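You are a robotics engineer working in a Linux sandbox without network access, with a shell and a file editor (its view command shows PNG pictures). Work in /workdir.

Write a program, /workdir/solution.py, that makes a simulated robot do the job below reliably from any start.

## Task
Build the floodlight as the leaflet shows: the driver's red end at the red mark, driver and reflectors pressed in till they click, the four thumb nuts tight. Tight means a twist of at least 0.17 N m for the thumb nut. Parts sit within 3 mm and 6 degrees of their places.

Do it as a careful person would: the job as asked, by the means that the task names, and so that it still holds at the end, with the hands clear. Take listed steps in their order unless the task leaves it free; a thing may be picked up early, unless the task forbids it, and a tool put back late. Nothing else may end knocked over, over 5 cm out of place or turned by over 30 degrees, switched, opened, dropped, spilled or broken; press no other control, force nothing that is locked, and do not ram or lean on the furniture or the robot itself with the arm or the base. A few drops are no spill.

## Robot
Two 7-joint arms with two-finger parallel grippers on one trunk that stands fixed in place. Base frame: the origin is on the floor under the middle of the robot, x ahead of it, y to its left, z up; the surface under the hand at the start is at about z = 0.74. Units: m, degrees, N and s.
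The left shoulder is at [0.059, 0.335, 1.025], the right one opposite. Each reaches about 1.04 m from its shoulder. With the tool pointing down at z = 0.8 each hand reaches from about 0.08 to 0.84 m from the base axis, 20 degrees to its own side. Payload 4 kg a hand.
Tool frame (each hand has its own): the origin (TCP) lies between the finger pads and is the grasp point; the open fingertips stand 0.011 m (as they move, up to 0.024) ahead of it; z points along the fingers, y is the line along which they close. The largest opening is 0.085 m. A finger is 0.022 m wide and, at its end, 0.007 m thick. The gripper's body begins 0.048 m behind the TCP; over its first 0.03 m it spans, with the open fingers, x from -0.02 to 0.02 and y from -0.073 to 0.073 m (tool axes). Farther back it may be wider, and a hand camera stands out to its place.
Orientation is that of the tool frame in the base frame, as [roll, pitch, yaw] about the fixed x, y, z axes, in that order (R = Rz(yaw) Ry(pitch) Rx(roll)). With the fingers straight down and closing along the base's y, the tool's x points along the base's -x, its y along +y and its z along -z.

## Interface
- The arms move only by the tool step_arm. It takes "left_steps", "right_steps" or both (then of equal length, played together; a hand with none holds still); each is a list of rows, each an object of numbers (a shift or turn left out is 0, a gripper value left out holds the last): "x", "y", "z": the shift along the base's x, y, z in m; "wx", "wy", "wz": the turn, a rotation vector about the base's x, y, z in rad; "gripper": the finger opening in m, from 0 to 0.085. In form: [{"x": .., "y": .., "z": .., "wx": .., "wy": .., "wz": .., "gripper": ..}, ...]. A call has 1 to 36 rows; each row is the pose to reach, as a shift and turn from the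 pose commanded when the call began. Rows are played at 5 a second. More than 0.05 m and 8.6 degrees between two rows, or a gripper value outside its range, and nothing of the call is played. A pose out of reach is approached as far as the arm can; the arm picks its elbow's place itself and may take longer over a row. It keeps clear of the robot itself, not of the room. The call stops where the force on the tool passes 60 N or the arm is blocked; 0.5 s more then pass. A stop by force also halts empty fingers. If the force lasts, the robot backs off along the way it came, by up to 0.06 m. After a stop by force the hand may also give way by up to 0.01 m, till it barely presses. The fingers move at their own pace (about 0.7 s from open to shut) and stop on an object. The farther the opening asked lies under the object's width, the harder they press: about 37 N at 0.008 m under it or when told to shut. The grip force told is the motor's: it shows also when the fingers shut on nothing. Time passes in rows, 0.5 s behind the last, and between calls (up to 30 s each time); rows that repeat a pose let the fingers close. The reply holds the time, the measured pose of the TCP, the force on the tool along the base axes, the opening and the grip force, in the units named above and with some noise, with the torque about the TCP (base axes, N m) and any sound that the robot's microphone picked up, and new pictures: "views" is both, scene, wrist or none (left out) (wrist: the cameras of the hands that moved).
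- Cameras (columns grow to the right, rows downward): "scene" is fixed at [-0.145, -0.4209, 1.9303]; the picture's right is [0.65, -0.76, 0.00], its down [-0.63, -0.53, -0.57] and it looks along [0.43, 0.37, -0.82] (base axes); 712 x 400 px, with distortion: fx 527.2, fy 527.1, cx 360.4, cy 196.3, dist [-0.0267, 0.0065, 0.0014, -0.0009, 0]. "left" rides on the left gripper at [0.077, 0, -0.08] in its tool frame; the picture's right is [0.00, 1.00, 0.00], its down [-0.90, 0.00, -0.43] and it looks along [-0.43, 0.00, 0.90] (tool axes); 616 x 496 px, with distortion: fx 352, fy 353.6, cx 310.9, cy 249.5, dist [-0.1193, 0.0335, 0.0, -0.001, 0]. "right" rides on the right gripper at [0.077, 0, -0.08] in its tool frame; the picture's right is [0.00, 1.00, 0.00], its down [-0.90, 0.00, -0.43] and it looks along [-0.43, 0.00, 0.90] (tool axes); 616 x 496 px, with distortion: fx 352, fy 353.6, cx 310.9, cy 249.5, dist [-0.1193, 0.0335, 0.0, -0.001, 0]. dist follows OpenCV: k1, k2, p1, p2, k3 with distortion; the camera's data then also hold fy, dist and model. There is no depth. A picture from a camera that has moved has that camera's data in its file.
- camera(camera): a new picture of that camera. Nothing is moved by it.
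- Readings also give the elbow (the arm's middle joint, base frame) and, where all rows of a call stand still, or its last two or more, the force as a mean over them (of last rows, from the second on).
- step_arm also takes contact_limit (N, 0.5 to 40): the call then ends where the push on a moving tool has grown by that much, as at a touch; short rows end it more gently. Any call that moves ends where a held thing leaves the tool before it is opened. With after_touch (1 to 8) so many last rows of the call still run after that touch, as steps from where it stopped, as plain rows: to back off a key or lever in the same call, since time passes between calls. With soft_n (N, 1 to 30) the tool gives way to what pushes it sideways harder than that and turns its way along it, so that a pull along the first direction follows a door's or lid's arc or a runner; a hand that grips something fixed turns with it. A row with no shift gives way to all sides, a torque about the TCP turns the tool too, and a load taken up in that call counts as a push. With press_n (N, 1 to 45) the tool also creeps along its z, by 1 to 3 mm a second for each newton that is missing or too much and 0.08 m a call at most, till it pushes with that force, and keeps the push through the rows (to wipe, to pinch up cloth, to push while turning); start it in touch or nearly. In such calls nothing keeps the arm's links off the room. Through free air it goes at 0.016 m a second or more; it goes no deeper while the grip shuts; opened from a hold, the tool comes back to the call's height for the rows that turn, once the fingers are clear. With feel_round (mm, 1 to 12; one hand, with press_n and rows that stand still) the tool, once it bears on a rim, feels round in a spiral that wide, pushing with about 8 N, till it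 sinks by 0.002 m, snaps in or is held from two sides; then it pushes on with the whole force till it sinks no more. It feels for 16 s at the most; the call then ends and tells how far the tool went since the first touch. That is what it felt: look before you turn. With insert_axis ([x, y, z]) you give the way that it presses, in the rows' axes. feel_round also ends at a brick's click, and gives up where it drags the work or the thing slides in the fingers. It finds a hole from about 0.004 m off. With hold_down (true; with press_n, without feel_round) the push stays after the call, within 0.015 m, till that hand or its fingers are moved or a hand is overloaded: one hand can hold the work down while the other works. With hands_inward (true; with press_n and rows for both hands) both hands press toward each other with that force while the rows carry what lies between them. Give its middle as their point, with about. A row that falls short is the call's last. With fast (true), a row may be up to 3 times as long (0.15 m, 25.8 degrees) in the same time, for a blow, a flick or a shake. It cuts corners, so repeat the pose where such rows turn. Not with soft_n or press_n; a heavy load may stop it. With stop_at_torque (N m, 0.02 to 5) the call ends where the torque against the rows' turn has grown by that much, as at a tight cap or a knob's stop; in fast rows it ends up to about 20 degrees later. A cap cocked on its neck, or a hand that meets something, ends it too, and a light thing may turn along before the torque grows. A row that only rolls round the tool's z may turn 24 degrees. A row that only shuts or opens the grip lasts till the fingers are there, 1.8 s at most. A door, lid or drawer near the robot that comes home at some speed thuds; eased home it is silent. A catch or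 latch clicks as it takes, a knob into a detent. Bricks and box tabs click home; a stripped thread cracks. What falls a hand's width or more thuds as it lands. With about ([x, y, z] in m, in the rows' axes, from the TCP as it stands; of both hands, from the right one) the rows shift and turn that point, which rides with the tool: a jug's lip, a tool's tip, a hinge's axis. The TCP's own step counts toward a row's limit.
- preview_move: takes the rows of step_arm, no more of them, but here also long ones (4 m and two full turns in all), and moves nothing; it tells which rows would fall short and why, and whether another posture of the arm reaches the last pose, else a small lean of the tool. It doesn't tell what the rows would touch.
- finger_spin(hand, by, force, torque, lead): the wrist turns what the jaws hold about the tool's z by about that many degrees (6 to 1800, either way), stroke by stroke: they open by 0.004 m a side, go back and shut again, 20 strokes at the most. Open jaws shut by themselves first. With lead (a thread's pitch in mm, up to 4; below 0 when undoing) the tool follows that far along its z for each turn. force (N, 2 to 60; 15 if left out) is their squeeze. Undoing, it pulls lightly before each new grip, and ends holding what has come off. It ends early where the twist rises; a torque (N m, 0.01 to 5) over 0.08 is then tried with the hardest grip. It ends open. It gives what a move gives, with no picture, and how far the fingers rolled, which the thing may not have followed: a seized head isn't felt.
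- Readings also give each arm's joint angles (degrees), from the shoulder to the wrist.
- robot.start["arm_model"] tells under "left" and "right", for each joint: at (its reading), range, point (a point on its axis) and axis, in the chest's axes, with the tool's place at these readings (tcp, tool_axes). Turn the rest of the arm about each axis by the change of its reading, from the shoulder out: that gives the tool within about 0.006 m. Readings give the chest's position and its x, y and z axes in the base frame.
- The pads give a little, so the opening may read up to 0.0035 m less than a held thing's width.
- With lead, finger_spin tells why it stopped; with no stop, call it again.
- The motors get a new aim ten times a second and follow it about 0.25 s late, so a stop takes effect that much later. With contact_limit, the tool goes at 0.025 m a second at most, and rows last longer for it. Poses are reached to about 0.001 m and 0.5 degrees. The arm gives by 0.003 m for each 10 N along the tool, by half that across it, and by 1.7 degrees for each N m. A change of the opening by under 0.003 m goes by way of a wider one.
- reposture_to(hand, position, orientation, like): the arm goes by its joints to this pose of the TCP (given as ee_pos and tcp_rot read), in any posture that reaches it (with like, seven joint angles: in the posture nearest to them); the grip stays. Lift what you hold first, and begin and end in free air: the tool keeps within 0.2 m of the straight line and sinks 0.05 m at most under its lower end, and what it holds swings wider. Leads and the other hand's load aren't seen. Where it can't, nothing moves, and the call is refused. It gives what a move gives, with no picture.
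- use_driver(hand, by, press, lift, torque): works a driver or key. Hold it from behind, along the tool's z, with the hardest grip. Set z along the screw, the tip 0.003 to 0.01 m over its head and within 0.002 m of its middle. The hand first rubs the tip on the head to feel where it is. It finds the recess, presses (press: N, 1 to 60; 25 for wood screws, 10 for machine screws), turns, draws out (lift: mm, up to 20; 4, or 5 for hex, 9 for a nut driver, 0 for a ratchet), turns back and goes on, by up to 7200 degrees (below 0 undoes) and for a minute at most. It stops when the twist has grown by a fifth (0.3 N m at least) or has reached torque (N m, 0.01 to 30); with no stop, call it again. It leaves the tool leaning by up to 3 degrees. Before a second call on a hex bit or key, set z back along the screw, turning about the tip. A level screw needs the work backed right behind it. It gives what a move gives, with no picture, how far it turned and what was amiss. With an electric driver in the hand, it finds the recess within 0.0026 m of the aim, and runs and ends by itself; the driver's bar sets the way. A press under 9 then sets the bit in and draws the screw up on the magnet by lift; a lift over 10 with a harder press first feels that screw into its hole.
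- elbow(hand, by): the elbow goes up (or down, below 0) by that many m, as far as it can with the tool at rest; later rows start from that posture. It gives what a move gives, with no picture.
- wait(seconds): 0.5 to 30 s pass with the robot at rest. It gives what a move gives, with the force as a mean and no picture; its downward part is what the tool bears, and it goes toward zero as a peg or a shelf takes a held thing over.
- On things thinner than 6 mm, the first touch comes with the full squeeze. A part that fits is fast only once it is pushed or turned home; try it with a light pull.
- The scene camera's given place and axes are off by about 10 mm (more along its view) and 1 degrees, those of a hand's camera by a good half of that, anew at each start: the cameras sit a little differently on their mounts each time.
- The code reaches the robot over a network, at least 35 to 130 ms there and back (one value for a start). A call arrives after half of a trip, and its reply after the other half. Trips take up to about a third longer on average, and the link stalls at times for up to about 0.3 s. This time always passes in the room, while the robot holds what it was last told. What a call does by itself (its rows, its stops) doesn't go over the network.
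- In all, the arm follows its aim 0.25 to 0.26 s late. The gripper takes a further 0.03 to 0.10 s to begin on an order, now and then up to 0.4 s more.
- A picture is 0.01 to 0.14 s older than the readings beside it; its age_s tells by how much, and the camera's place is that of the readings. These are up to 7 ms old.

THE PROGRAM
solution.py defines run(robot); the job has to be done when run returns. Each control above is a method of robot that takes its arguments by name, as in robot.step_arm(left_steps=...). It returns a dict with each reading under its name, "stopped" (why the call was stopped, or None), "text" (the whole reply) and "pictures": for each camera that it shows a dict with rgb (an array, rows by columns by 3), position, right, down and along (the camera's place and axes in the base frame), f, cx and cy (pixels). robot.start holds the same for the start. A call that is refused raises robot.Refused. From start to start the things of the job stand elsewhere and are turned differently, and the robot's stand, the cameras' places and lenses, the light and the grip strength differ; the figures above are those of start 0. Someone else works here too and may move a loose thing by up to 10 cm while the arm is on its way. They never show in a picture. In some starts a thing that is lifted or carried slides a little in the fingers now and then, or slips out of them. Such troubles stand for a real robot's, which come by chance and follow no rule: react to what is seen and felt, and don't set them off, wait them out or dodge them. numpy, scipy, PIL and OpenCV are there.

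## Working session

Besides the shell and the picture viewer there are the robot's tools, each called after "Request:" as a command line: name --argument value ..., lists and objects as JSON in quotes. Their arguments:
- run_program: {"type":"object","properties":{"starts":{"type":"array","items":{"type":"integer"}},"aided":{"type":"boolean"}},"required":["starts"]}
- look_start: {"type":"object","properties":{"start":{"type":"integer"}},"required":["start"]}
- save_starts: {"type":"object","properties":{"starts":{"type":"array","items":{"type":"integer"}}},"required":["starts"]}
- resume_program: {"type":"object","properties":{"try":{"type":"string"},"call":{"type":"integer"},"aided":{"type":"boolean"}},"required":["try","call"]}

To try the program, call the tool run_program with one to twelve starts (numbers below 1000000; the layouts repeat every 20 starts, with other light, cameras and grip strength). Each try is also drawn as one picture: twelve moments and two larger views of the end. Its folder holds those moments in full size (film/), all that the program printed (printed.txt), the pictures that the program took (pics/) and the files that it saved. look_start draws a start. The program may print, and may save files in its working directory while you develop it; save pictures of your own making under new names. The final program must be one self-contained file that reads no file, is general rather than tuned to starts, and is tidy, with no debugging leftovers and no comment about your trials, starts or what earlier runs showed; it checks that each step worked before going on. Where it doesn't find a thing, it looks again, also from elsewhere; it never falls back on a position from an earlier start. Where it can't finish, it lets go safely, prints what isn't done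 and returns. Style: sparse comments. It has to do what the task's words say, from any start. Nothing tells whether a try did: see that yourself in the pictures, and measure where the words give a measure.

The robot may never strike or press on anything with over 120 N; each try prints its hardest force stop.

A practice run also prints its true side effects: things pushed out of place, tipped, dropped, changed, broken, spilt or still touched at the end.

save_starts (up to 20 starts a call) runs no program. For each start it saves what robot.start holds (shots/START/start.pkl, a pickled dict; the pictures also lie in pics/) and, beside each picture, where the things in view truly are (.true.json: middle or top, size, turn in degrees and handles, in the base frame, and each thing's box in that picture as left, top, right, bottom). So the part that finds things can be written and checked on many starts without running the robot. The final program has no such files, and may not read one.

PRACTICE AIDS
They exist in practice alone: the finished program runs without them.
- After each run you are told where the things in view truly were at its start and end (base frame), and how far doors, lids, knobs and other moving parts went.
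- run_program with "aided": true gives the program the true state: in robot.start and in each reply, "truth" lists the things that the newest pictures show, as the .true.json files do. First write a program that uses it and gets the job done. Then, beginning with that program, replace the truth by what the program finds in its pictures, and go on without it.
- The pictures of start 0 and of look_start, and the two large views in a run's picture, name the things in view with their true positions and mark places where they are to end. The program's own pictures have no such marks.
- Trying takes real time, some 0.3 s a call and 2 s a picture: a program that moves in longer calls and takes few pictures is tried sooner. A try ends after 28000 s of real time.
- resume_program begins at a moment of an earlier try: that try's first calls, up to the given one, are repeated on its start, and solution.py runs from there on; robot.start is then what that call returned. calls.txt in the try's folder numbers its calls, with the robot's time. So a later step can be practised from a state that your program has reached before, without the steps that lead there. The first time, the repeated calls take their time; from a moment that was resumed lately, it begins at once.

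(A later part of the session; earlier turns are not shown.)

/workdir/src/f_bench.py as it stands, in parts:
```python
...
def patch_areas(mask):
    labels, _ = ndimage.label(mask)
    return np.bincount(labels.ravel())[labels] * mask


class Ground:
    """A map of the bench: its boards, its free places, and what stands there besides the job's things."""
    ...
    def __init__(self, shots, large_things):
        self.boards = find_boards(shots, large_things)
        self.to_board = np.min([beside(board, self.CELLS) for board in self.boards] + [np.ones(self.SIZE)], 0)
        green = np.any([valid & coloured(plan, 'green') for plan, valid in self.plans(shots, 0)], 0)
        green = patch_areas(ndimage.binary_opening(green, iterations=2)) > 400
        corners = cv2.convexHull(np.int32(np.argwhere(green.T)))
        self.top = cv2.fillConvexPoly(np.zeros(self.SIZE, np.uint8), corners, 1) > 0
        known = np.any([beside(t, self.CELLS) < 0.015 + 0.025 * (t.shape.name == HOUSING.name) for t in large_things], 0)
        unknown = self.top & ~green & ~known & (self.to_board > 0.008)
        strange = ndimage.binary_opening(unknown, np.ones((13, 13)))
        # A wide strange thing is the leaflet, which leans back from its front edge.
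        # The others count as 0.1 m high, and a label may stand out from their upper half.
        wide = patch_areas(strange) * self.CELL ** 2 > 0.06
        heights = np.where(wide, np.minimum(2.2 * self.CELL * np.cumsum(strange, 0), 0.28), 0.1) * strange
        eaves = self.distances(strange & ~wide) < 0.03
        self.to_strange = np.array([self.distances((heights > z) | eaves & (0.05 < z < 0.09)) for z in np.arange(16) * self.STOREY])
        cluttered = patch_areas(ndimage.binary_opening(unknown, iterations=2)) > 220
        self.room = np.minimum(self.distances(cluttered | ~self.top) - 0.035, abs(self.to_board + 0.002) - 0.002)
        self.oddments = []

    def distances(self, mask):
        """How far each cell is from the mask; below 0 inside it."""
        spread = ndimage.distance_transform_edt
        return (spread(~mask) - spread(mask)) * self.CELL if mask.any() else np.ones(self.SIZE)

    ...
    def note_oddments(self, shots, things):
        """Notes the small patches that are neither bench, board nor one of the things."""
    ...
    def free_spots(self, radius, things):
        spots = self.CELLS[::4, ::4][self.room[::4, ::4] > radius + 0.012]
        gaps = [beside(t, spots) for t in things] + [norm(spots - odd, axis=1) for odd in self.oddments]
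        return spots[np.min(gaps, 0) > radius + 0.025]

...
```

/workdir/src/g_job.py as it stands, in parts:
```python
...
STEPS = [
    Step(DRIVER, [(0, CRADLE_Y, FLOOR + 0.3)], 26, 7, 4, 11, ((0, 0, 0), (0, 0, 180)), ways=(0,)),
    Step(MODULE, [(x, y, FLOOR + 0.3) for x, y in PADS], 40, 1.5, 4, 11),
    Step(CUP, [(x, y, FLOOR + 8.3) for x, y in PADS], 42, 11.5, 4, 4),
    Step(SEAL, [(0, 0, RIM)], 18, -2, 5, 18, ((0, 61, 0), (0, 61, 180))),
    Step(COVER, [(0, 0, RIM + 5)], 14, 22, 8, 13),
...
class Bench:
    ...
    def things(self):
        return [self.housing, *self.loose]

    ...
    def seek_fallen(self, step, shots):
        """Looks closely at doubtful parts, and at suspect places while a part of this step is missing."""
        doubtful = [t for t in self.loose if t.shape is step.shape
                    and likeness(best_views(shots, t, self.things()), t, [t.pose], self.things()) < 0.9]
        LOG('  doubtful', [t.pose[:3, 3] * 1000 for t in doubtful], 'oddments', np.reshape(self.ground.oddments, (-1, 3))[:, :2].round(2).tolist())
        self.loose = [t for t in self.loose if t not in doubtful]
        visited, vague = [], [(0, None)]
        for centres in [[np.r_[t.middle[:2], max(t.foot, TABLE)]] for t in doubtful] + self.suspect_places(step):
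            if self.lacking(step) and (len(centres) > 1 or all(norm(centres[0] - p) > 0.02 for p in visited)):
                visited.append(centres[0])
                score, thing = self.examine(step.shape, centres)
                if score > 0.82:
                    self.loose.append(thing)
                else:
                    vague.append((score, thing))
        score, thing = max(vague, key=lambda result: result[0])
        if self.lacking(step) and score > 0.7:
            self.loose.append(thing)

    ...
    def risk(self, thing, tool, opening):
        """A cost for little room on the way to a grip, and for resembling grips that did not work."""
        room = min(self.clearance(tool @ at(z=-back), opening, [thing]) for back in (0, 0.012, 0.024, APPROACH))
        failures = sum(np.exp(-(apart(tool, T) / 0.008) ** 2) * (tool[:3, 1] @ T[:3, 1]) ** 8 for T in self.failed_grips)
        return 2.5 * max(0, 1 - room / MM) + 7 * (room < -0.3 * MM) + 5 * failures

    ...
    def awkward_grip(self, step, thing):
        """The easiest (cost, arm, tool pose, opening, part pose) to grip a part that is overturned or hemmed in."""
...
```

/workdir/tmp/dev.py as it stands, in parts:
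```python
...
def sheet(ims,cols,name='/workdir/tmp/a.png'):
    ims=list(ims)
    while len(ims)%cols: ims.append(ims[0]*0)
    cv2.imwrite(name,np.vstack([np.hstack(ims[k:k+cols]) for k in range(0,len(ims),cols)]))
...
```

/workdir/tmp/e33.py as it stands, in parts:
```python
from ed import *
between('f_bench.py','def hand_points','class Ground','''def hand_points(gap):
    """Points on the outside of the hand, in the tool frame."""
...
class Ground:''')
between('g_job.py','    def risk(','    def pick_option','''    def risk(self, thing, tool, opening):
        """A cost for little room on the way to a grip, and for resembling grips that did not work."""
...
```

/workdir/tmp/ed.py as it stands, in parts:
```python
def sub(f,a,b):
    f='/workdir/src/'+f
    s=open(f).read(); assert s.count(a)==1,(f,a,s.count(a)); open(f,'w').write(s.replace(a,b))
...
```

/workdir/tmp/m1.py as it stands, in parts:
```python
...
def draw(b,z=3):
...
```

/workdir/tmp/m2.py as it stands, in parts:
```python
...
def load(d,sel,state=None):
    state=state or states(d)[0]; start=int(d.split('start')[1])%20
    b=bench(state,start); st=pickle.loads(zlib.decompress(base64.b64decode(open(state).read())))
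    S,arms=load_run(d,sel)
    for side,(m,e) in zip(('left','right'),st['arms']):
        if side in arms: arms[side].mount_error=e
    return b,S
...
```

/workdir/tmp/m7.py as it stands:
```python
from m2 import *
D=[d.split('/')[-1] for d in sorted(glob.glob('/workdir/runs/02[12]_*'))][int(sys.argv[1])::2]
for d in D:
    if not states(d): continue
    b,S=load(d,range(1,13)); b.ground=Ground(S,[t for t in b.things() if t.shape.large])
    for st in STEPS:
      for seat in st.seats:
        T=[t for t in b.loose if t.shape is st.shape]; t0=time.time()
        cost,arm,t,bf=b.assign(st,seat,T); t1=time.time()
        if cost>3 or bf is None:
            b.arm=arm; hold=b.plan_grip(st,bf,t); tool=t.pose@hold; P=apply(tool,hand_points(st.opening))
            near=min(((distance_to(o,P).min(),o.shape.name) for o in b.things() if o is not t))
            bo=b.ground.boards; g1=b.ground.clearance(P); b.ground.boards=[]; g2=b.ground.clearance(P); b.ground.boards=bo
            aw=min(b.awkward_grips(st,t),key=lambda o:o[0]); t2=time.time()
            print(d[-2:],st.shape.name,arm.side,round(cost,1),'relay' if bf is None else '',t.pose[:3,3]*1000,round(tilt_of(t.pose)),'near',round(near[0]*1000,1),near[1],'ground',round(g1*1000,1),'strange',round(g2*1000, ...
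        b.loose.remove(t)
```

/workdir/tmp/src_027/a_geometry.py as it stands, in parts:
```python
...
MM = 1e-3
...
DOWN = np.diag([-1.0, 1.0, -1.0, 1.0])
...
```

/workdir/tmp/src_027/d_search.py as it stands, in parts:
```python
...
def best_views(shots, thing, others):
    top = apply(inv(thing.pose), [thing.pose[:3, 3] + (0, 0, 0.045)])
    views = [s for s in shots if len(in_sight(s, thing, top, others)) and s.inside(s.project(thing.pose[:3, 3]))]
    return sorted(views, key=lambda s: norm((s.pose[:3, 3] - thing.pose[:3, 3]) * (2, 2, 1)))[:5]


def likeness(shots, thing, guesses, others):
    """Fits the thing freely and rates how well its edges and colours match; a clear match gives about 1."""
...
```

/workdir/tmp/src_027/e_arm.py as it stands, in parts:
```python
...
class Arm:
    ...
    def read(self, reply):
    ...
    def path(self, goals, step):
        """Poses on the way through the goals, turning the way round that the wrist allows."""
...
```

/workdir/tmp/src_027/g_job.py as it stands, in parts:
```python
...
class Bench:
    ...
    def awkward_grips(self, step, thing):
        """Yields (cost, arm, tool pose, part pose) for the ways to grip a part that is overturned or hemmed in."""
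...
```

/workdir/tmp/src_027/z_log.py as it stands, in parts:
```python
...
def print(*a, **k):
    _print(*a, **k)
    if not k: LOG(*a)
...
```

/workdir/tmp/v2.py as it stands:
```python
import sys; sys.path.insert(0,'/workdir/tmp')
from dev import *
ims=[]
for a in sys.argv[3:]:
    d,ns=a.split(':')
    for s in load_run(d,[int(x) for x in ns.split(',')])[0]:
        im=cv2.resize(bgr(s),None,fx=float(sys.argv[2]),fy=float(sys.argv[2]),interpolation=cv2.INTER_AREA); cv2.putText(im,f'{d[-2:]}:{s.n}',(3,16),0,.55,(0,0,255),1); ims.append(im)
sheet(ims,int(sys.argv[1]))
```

```bash
cd /workdir; grep -v -E "cand|stage" runs/029_start65/log.txt | cut -c1-190
```

```text
LED module left inf call 193
  turning left 12.56 lean 15 (np.float64(56.23678950579903), 2) waist [-5.9  3.4 29.8] open 0.044 room -0.0
  before 0.88 [-0.9  0.1  0.4  6.8 -1.7  1.4]
Looking again: the fingers met something beside the LED module.
  housing 0.88 2846 [ 0.  -0.   0.1  0.2  0.   0.5]
stock [('hou', 491, 200, 740), ('sea', 381, 505, 758), ('cov', 598, 570, 754), ('LED', 495, -66, 754), ('LED', 495, -138, 754), ('ref', 331, -234, 740), ('ref', 331, 196, 740), ('ref', 573, 
  doubtful [] oddments [[0.3, 0.51], [0.31, -0.04], [0.52, -0.89], [0.56, -0.89], [0.61, 0.64], [0.6, -0.83], [0.61, -0.77], [0.65, 0.61], [0.65, -0.77], [0.65, -0.86], [0.74, -0.88], [0.77,
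  examined [299.5 505.5 753. ] [14, 15, 16, 17, 18] 0.48 (89, array([302.8, 499.9, 764.7]), '')
  examined [491.5 200.  767.9] [19, 20, 21, 22, 23] 1.11 (161, array([442.3, 156.9, 767.9]), '')
LED module left inf call 248
  turning left 13.28 lean 15 (np.float64(55.64764463249963), 2) waist [ 8. -0. 22.] open 0.044 room -0.0001
  before 0.95 [-0.7 -0.2  0.1 13.5 -1.1  4.9]
Looking again: the fingers met something beside the LED module.
  housing 0.87 2675 [-0.1 -0.1 -0.2  0.4  0.2 -2.2]
stock [('hou', 491, 200, 740), ('sea', 381, 505, 758), ('cov', 598, 570, 754), ('LED', 495, -66, 753), ('LED', 495, -137, 754), ('ref', 331, -234, 740), ('ref', 331, 196, 740), ('ref', 572, 
  doubtful [] oddments [[0.27, 0.8], [0.51, -0.89], [0.57, -0.53], [0.56, -0.89], [0.59, 0.49], [0.6, 0.64], [0.6, -0.88], [0.6, -0.79], [0.65, -0.43], [0.63, -0.56], [0.65, 0.61], [0.65, -0
  examined [594. 492. 753.] [37, 38, 39, 40, 41] 0.43 (178, array([597.9, 505.8, 765.5]), '')
  examined [889.2 393.3 753. ] [] 0 None
  examined [491.4 200.2 767.7] [42, 43, 44, 45, 46] 1.12 (161, array([442.1, 157. , 768.1]), '')
LED module left inf call 303
  turning left 15.59 lean 19 (np.float64(0.2639527110858478), 6) waist [-25.   -0.   22.9] open 0.044 room 0.0016
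  before 0.97 [ 0.3 -0.1  0.  -4.1 -6.1  0.1]
  gap 0.0401 21.8 [ 0.7 -1.3  1. ]
  set down 0.32 [388.  284.  754.1]
  examined [388.3 284.8 753. ] [48, 49, 50, 51, 52] 1.05 (180, array([388.4, 284.2, 747. ]), '')
LED module left inf call 327
  turning left 5.84 lean 32 (np.float64(57.90401423273438), 2) waist [ 8. -0. 22.] open 0.048 room 0.0061
  before 0.53 [-0.1 -0.2 -0.1 -1.5 -6.2  2.9]
  gap 0.0398 21.8 [ 0.1 -0.4  0.3]
  set down 1.1 [386.6 287.7 766. ]
  examined [387.2 284.6 753. ] [54, 55, 56, 57, 58] 0.89 (90, array([387.8, 284.4, 759.8]), '')
LED module left inf call 351
  turning left 2.16 lean 32 (np.float64(57.60599910473841), 0) waist [ 0.  -0.  15.5] open 0.048 room 0.0061
  before 0.96 [ 0.1 -0.2 -0.7  0.6  2.4 -0.1]
  gap 0.04 22.1 [0.2 1.  0.6]
  set down 1.8 [372. 284. 746.]
  examined [372.1 284.3 753. ] [60, 61, 62, 63, 64] 1.18 (0, array([372.7, 284.6, 743.9]), '')
LED module left 0.1 call 376
  grasp cost 0.1 wind 120 room 0.015
  seen 1.0 224 [372.7 284.8 739.5] 110.7 tilt 0.4 
  grasp cost 0.1 wind 120 room 0.015
  before 0.99 [ 0.   0.1  0.2 -1.9 -3.6  0.5]
  gap 0.0402 21.7 [0.2 0.2 0.6]
  held 68 0.99 [ 0.1  0.5  0.3  0.5 -5.5  1.1] 
  held 69 0.98 [ 0.   0.  -0.   0.8 -1.1 -1.3] 
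  housing 0.91 426 [ 0.1 -0.5  0.2 -0.2  0.1 -3. ]
  held 70 0.97 [ 0.   0.   0.1 -0.3 -3.2  1.1] 
  housing 0.87 357 [-0.2 -0.1 -0.1 -0.3  0.1 -0.3]
  held 71 0.92 [ 0.  -0.   0.  -0.4 -2.1 -0.5] 
  housing 0.87 327 [ 0.1  0.2  0.3 -0.2  0.1  0.4]
  held 72 0.87 [ 0.  -0.  -0.1  0.1  3.6 -0.7] 
  housing 0.81 243 [ 0.3 -0.1 -0.   0.1  0.1 -0.2]
  pressed 0 [ 0.1 -0.3 -0.4 -4.5 -2.1  1.6] [-0.3  0.3  4.5] False
  housing 0.9 411 [-0.1 -0.  -0.2 -0.2  0.  -0.8]
  seated 0.94 105 [ 0.1  0.1 -0.4  5.8  6.2  1.6] 
Not done: LED module.
```

```bash
cd /workdir/tmp && python3 - <<'E'
from ed import *
sub('g_job.py','return 2.5 * max(0, 1 - room / MM) + 7 * (room < -0.3 * MM) + 5 * failures','return np.interp(room / MM, (-40, -0.2, 0.7, 1.5), (100, 9, 1.5, 0)) + 5 * failures')
s=open('m7.py').read().replace("runs/02[12]_*","runs/02[248]_*").replace("aw=min(b.awkward_grips(st,t),key=lambda o:o[0])","aw=b.awkward_grip(st,t) if not st.shape.large else (0,0,DOWN)")
s=s.replace("    for st in STEPS:","    print(d,'spots',len(b.ground.free_spots(.03,b.things())))\n    for st in STEPS:")
open('m7.py','w').write(s)
E
(python3 m7.py 0 > o0.txt 2>&1 & python3 m7.py 1 > o1.txt 2>&1; wait); cat o0.txt o1.txt | grep -v spots | cut -c1-170; cat o0.txt o1.txt | grep spots | awk '{printf "%s ", $3}'; python3 - <<'E'
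import sys; sys.path.insert(0,'/workdir/tmp')
from m2 import *
ims=[]
for d in ('028_start64','028_start67','028_start61','028_start69'):
    b,S=load(d,range(1,13)); b.ground=Ground(S,[t for t in b.things() if t.shape.large]); b.ground.note_oddments(S,b.things())
    ims+=[cv2.resize(draw(b,2),None,fx=.7,fy=.7,interpolation=cv2.INTER_AREA)]
sheet(ims,2)
E
```

```text
40 thumb nut left 11.5  [ 252.13 -170.36  745.28] 1 near 189.5 housing ground -0.1 strange 228.1 awk 0.8 0 t 0.9 5.8
47 thumb nut left 3.2  [ 446.88 -118.55  745.57] 1 near 63.2 housing ground 1.1 strange 240.0 awk 0.6 15 t 0.4 2.7
61 thumb nut right 12.4  [ 383.2  -210.77  745.23] 0 near 100.3 housing ground -0.3 strange 98.5 awk 0.8 0 t 0.8 3.8
65 driver left 17.1  [ 602.79 -118.21  741.18] 2 near 46.0 LED module ground -1.4 strange 60.8 awk 0.5 2 t 0.1 0.8
69 thumb nut left 5.5  [ 334.14 -236.6   741.41] 1 near 122.8 housing ground 0.6 strange 319.4 awk 1.1 15 t 0.9 4.6
36 thumb nut right 4.1  [ 361.59 -221.15  745.31] 1 near 152.4 housing ground 0.7 strange 108.0 awk 0.5 32 t 0.9 2.2
41 thumb nut left 6.7  [ 383.53 -210.98  745.49] 0 near 129.9 housing ground 0.4 strange 91.0 awk 0.7 15 t 1.1 3.6
48 thumb nut left 3.0  [ 227.84 -152.46  741.66] 2 near 36.2 housing ground 1.2 strange 325.0 awk 1.1 15 t 0.3 3.1
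56 thumb nut right 3.7  [ 361.26 -221.2   744.23] 1 near 152.9 housing ground 0.9 strange 108.0 awk 0.7 35 t 0.4 3.4
60 thumb nut left 4.2  [ 252.87 -171.57  745.59] 0 near 191.4 housing ground 0.7 strange 228.1 awk 0.8 0 t 0.8 5.0
1336 1031 1369 1340 922 1453 1334 1039 1402 1359 1363 1496 1291 932 930 1452 1439 1350 1415 1243 1311 1469 1389 1374 1397 1448 1303 1341 1219 1398 
```

View /workdir/tmp/a.png

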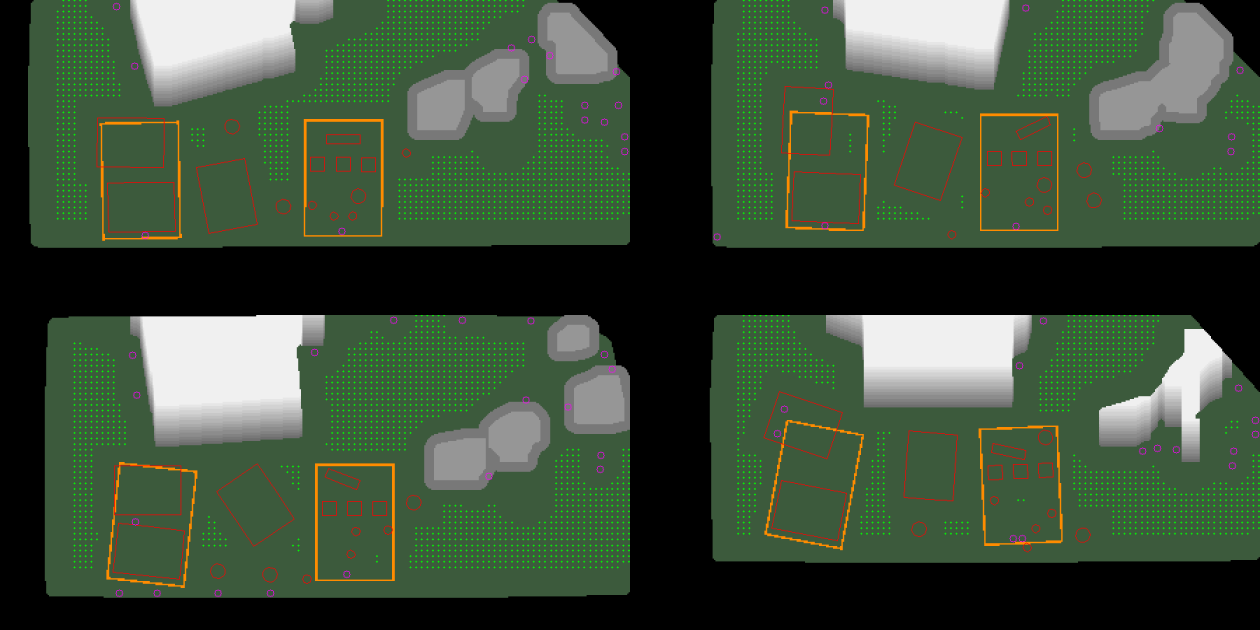

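```bash
cd /workdir/tmp && python3 - <<'E'
from ed import *
sub('f_bench.py','wide = patch_areas(strange) * self.CELL ** 2 > 0.06','wide = ndimage.binary_propagation(self.distances(strange) < -0.11, mask=strange)')
E
cat > m9.py <<'E'
from m2 import *
D=[d.split('/')[-1] for d in sorted(glob.glob('/workdir/runs/02[248]_*'))][int(sys.argv[1])::2]
for d in D:
    b,S=load(d,range(1,13)); g=Ground(S,[t for t in b.things() if t.shape.large])
    L,n=ndimage.label(g.to_strange[0]<0); print(d[-2:],sorted(round(-g.to_strange[0][L==k+1].min()*1000) for k in range(n)),end='; ')
E
(python3 m9.py 0 > o0.txt 2>&1 & python3 m9.py 1 > o1.txt 2>&1; wait); cat o0.txt o1.txt
```

```text
32 [56, 61, 68, 243]; 35 [28, 41, 66, 258]; 37 [54, 64, 68, 84, 236]; 40 [28, 60, 64, 164]; 47 [68, 231]; 42 [56, 62, 76, 229]; 52 [54, 68, 71, 247]; 55 [43, 66, 253]; 57 [54, 63, 72, 81, 239]; 59 [56, 60, 66, 168]; 61 [37, 60, 65, 66, 184]; 63 [54, 59, 72, 166]; 65 [56, 62, 68, 229]; 67 [76, 230]; 69 [77, 242]; 33 [54, 61, 68, 238]; 36 [58, 60, 66, 173]; 38 [56, 62, 65, 236]; 41 [57, 59, 65, 184]; 48 [70, 176]; 44 [54, 64, 64, 241]; 53 [56, 61, 68, 237]; 56 [59, 60, 64, 173]; 58 [56, 62, 82, 238]; 60 [59, 63, 64, 184]; 62 [54, 63, 70, 233]; 64 [54, 61, 64, 234]; 66 [48, 64, 226]; 68 [28, 52, 68, 191]; 70 [32, 58, 60, 65, 171]; 
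```

```bash
cd /workdir && grep -v -E "stage|  housing|held" runs/028_start68/log.txt | sed -n '/call 427/,$p' | cut -c1-210 | head -60; python3 tmp/v2.py 3 0.8 028_start68:141,158 028_start61:80,81,82
```

```text
thumb nut right 0.7 call 427
  grasp cost 0.7 wind 123 room 0.07
   cand thumb nut 1.12 116 [ 315.8 -425.3  743.4] 1.0 76 0.79 True
  seen 0.92 140 [ 315.8 -425.3  740.4] -142.5 tilt 0.9 
  grasp cost 0.65 wind 123 room 0.07
  before 0.14 [-0.5 -0.4 -0.2  5.9 -4.7 -0. ]
Looking again: the thumb nut is no longer between the fingers.
   cand housing 0.49 121 [327.6  29.8 739.4] 0.82 732 0.46 True
   cand thumb nut 1.23 118 [ 252.2 -217.1  745.4] 0.83 63 1.0 True
   cand thumb nut 1.21 122 [386.7 -31.  743. ] 0.0 0 0.0 False
   cand thumb nut 1.16 121 [386.6 -61.3 743. ] 0.0 0 0.0 False
   cand thumb nut 1.1 118 [ 244.1 -383.2  739.7] 0.92 70 0.83 True
   cand thumb nut 1.05 119 [ 227.6 -152.3  738. ] 0.75 57 0.79 True
stock [('hou', 327, 29, 740), ('thu', 252, -217, 745), ('thu', 244, -383, 740), ('thu', 228, -152, 738)] 2
  doubtful [] oddments [[0.2, 0.38], [0.2, 0.41], [0.2, 0.46], [0.25, 0.01], [0.25, 0.32], [0.47, -0.81], [0.51, -0.82], [0.52, -0.6], [0.56, -0.63], [0.73, -0.82], [0.77, -0.16], [0.76, -0.72], [0.81, -0.89], 
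thumb nut left 2.29 call 466
  grasp cost 2.29 wind 161 room 0.002
   cand thumb nut 1.12 131 [ 251.4 -218.3  748.8] 0.99 75 0.96 True
  seen 0.91 139 [ 251.3 -218.3  747.4] 0.0 tilt 0.3 
  grasp cost 0.75 wind 124 room 0.006
  before 0.88 [-0.1  0.  -0.8 -1.9 10.3  0. ]
  gap 0.0246 27.3 [ 0.3  0.  -0.1]
  thread True
  spun False 0.89 [-0.  -0.1  3.6 -4.2 -0.7 -0. ] [ 0.3 -0.3 -5.7 -8.8 -7.1  0. ] 
  spun False 0.89 [-0.1 -0.2  1.3 -3.2 -1.9  0. ] [ -0.4  -0.4   0.9  -1.8 -14.1   0. ] 
  !! 512 the twist at the wrist rose to the torque asked for ['fingers rolled: 321.0', 'strokes: 4', 'stopped: the twist at the wrist rose to the torque asked for']
  spun True 0.8 [-0.1 -0.2  0.1 -0.1 -1.7  0. ] [-0.5 -0.7  0.6  5.5 -8.6 -0. ] 
  twists [0.21, 0.32, 0.25, 0.27, 0.15, 0.23, 0.31, 0.18, 0.19, 0.11] 26.8
  seated 0.87 66 [ 0.  -0.1  0.3 -9.6  7.6  0. ] 
thumb nut left inf call 530
  turning left 0.35 lean 15 (np.float64(14.798135940259117), 0) waist [-4.  -0.  16.7] room 0.047
  before 0.82 [-0.8  0.4  0.8  2.3 -8.8 -0. ]
  gap 0.0248 27.1 [-0.4  0.6  0.5]
  set down 1.14 [ 292. -292.  746.]
  examined [ 293.1 -293.5  753. ] [142, 143, 144, 145, 146] 1.19 (0, array([ 293.2, -292.9,  753.5]), '')
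thumb nut left 0.1 call 557
  grasp cost 0.1 wind 150 room 0.012
   cand thumb nut 1.26 148 [ 292.7 -294.2  749. ] 1.0 76 1.0 True
  seen 0.87 132 [ 292.7 -294.4  745.6] 80.0 tilt 1.4 
  grasp cost 0.12 wind 157 room 0.014
  before 0.8 [-0.3 -0.2  0.9  1.7 12.4  0. ]
  gap 0.0248 27.2 [ 0.5 -1.1 -0.5]
  thread True
  spun False 0.88 [-0.  -0.   3.4 -1.  -0.2  0. ] [-0.2 -0.1 -4.2  6.6  0.5  0. ] 
  spun False 0.87 [-0.  -0.1  0.8  0.9 -2.   0. ] [-0.  -0.6  1.9  3.  12.7  0. ] 
  !! 603 the twist at the wrist rose to the torque asked for ['fingers rolled: 360.0', 'strokes: 5', 'stopped: the twist at the wrist rose to the torque asked for']
  spun True 0.87 [-0.   0.3  0.2 -1.4  2.2  0. ] [ 0.   0.2 -1.6  4.   1.5 -0. ] 
  twists [0.24, 0.25, 0.32, 0.24, 0.19, 0.22, 0.21, 0.06, 0.16, 0.07] 27.0
  seated 0.86 65 [-0.2 -0.1 -0.5 -7.6 -4.9 -0. ] 
thumb nut left inf call 620
  turning left 0.89 lean 15 (np.float64(32.93075812616599), 0) waist [-8.   0.  19.7] room 0.009
  before 0.71 [-0.  -0.2  0.7  8.4  6.7 -0. ]
  gap 0.0245 26.7 [-0.1 -0.6  0. ]
  set down 0.16 [ 276. -148.  746.]
  examined [ 276.  -148.5  753. ] [159, 160, 161, 162, 163] 1.16 (1, array([ 276.6, -146.9,  753.6]), '')
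thumb nut left 0.11 call 646
  grasp cost 0.11 wind 92 room 0.012
   cand thumb nut 1.25 165 [ 275.8 -147.6  748.1] 0.95 72 0.83 True
  seen 0.9 137 [ 275.5 -148.1  746.4] 26.7 tilt 2.4 
  grasp cost 0.12 wind 85 room 0.013
```

View /workdir/tmp/a.png

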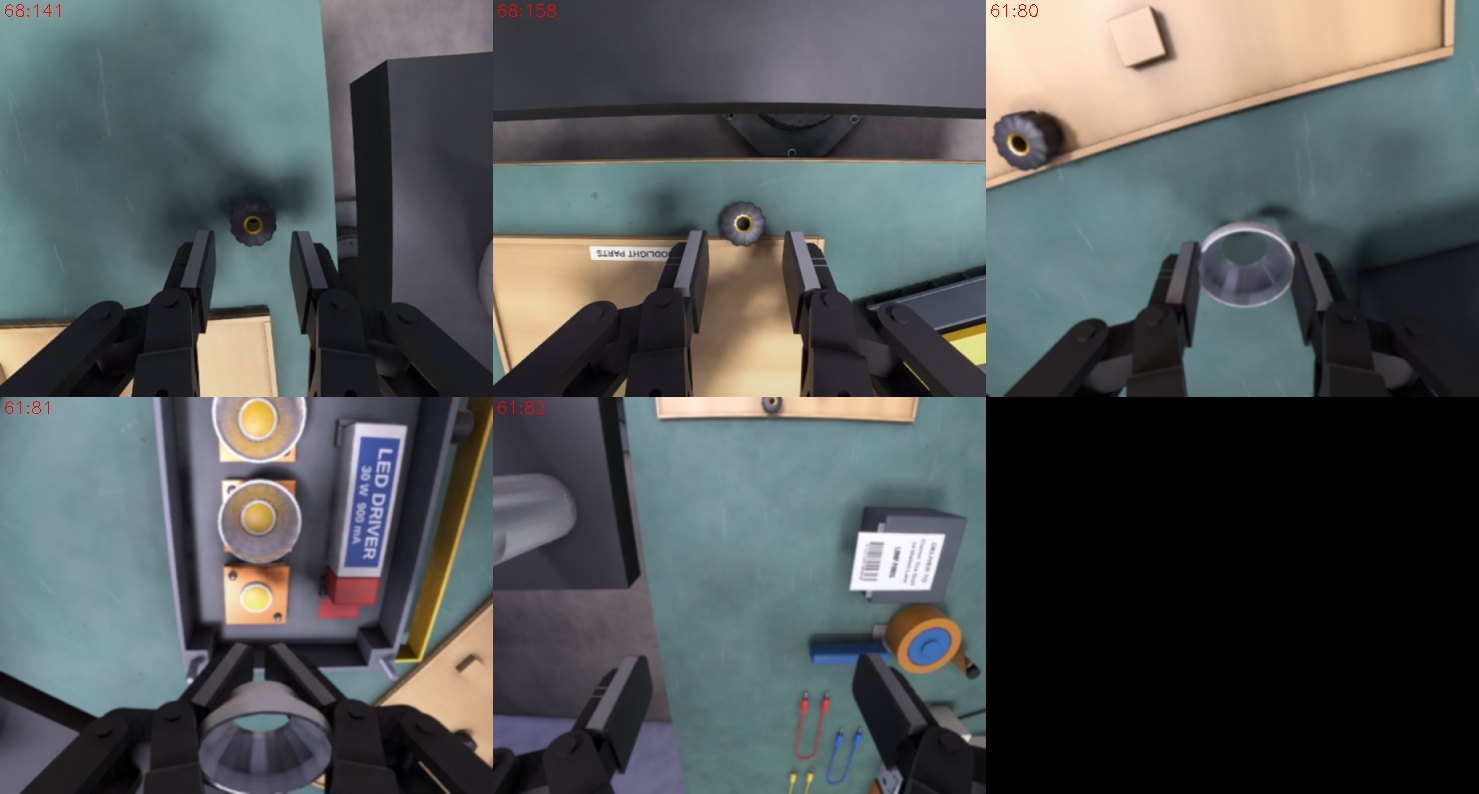

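```bash
cd /workdir/tmp && python3 - <<'E'
from ed import *
sub('g_job.py','''        doubtful = [t for t in self.loose if t.shape is step.shape
                    and likeness(best_views(shots, t, self.things()), t, [t.pose], self.things()) < 0.9]
''','''        others = [t for t in self.things() if t.shape is not step.shape]
        doubtful = [t for t in self.loose if t.shape is step.shape
                    and likeness(best_views(shots, t, others), copy.copy(t), [t.pose], others) < 0.9]
''')
E
cd .. && ./build.sh && cp -r src tmp/src_030
```

```text
(no output)
```

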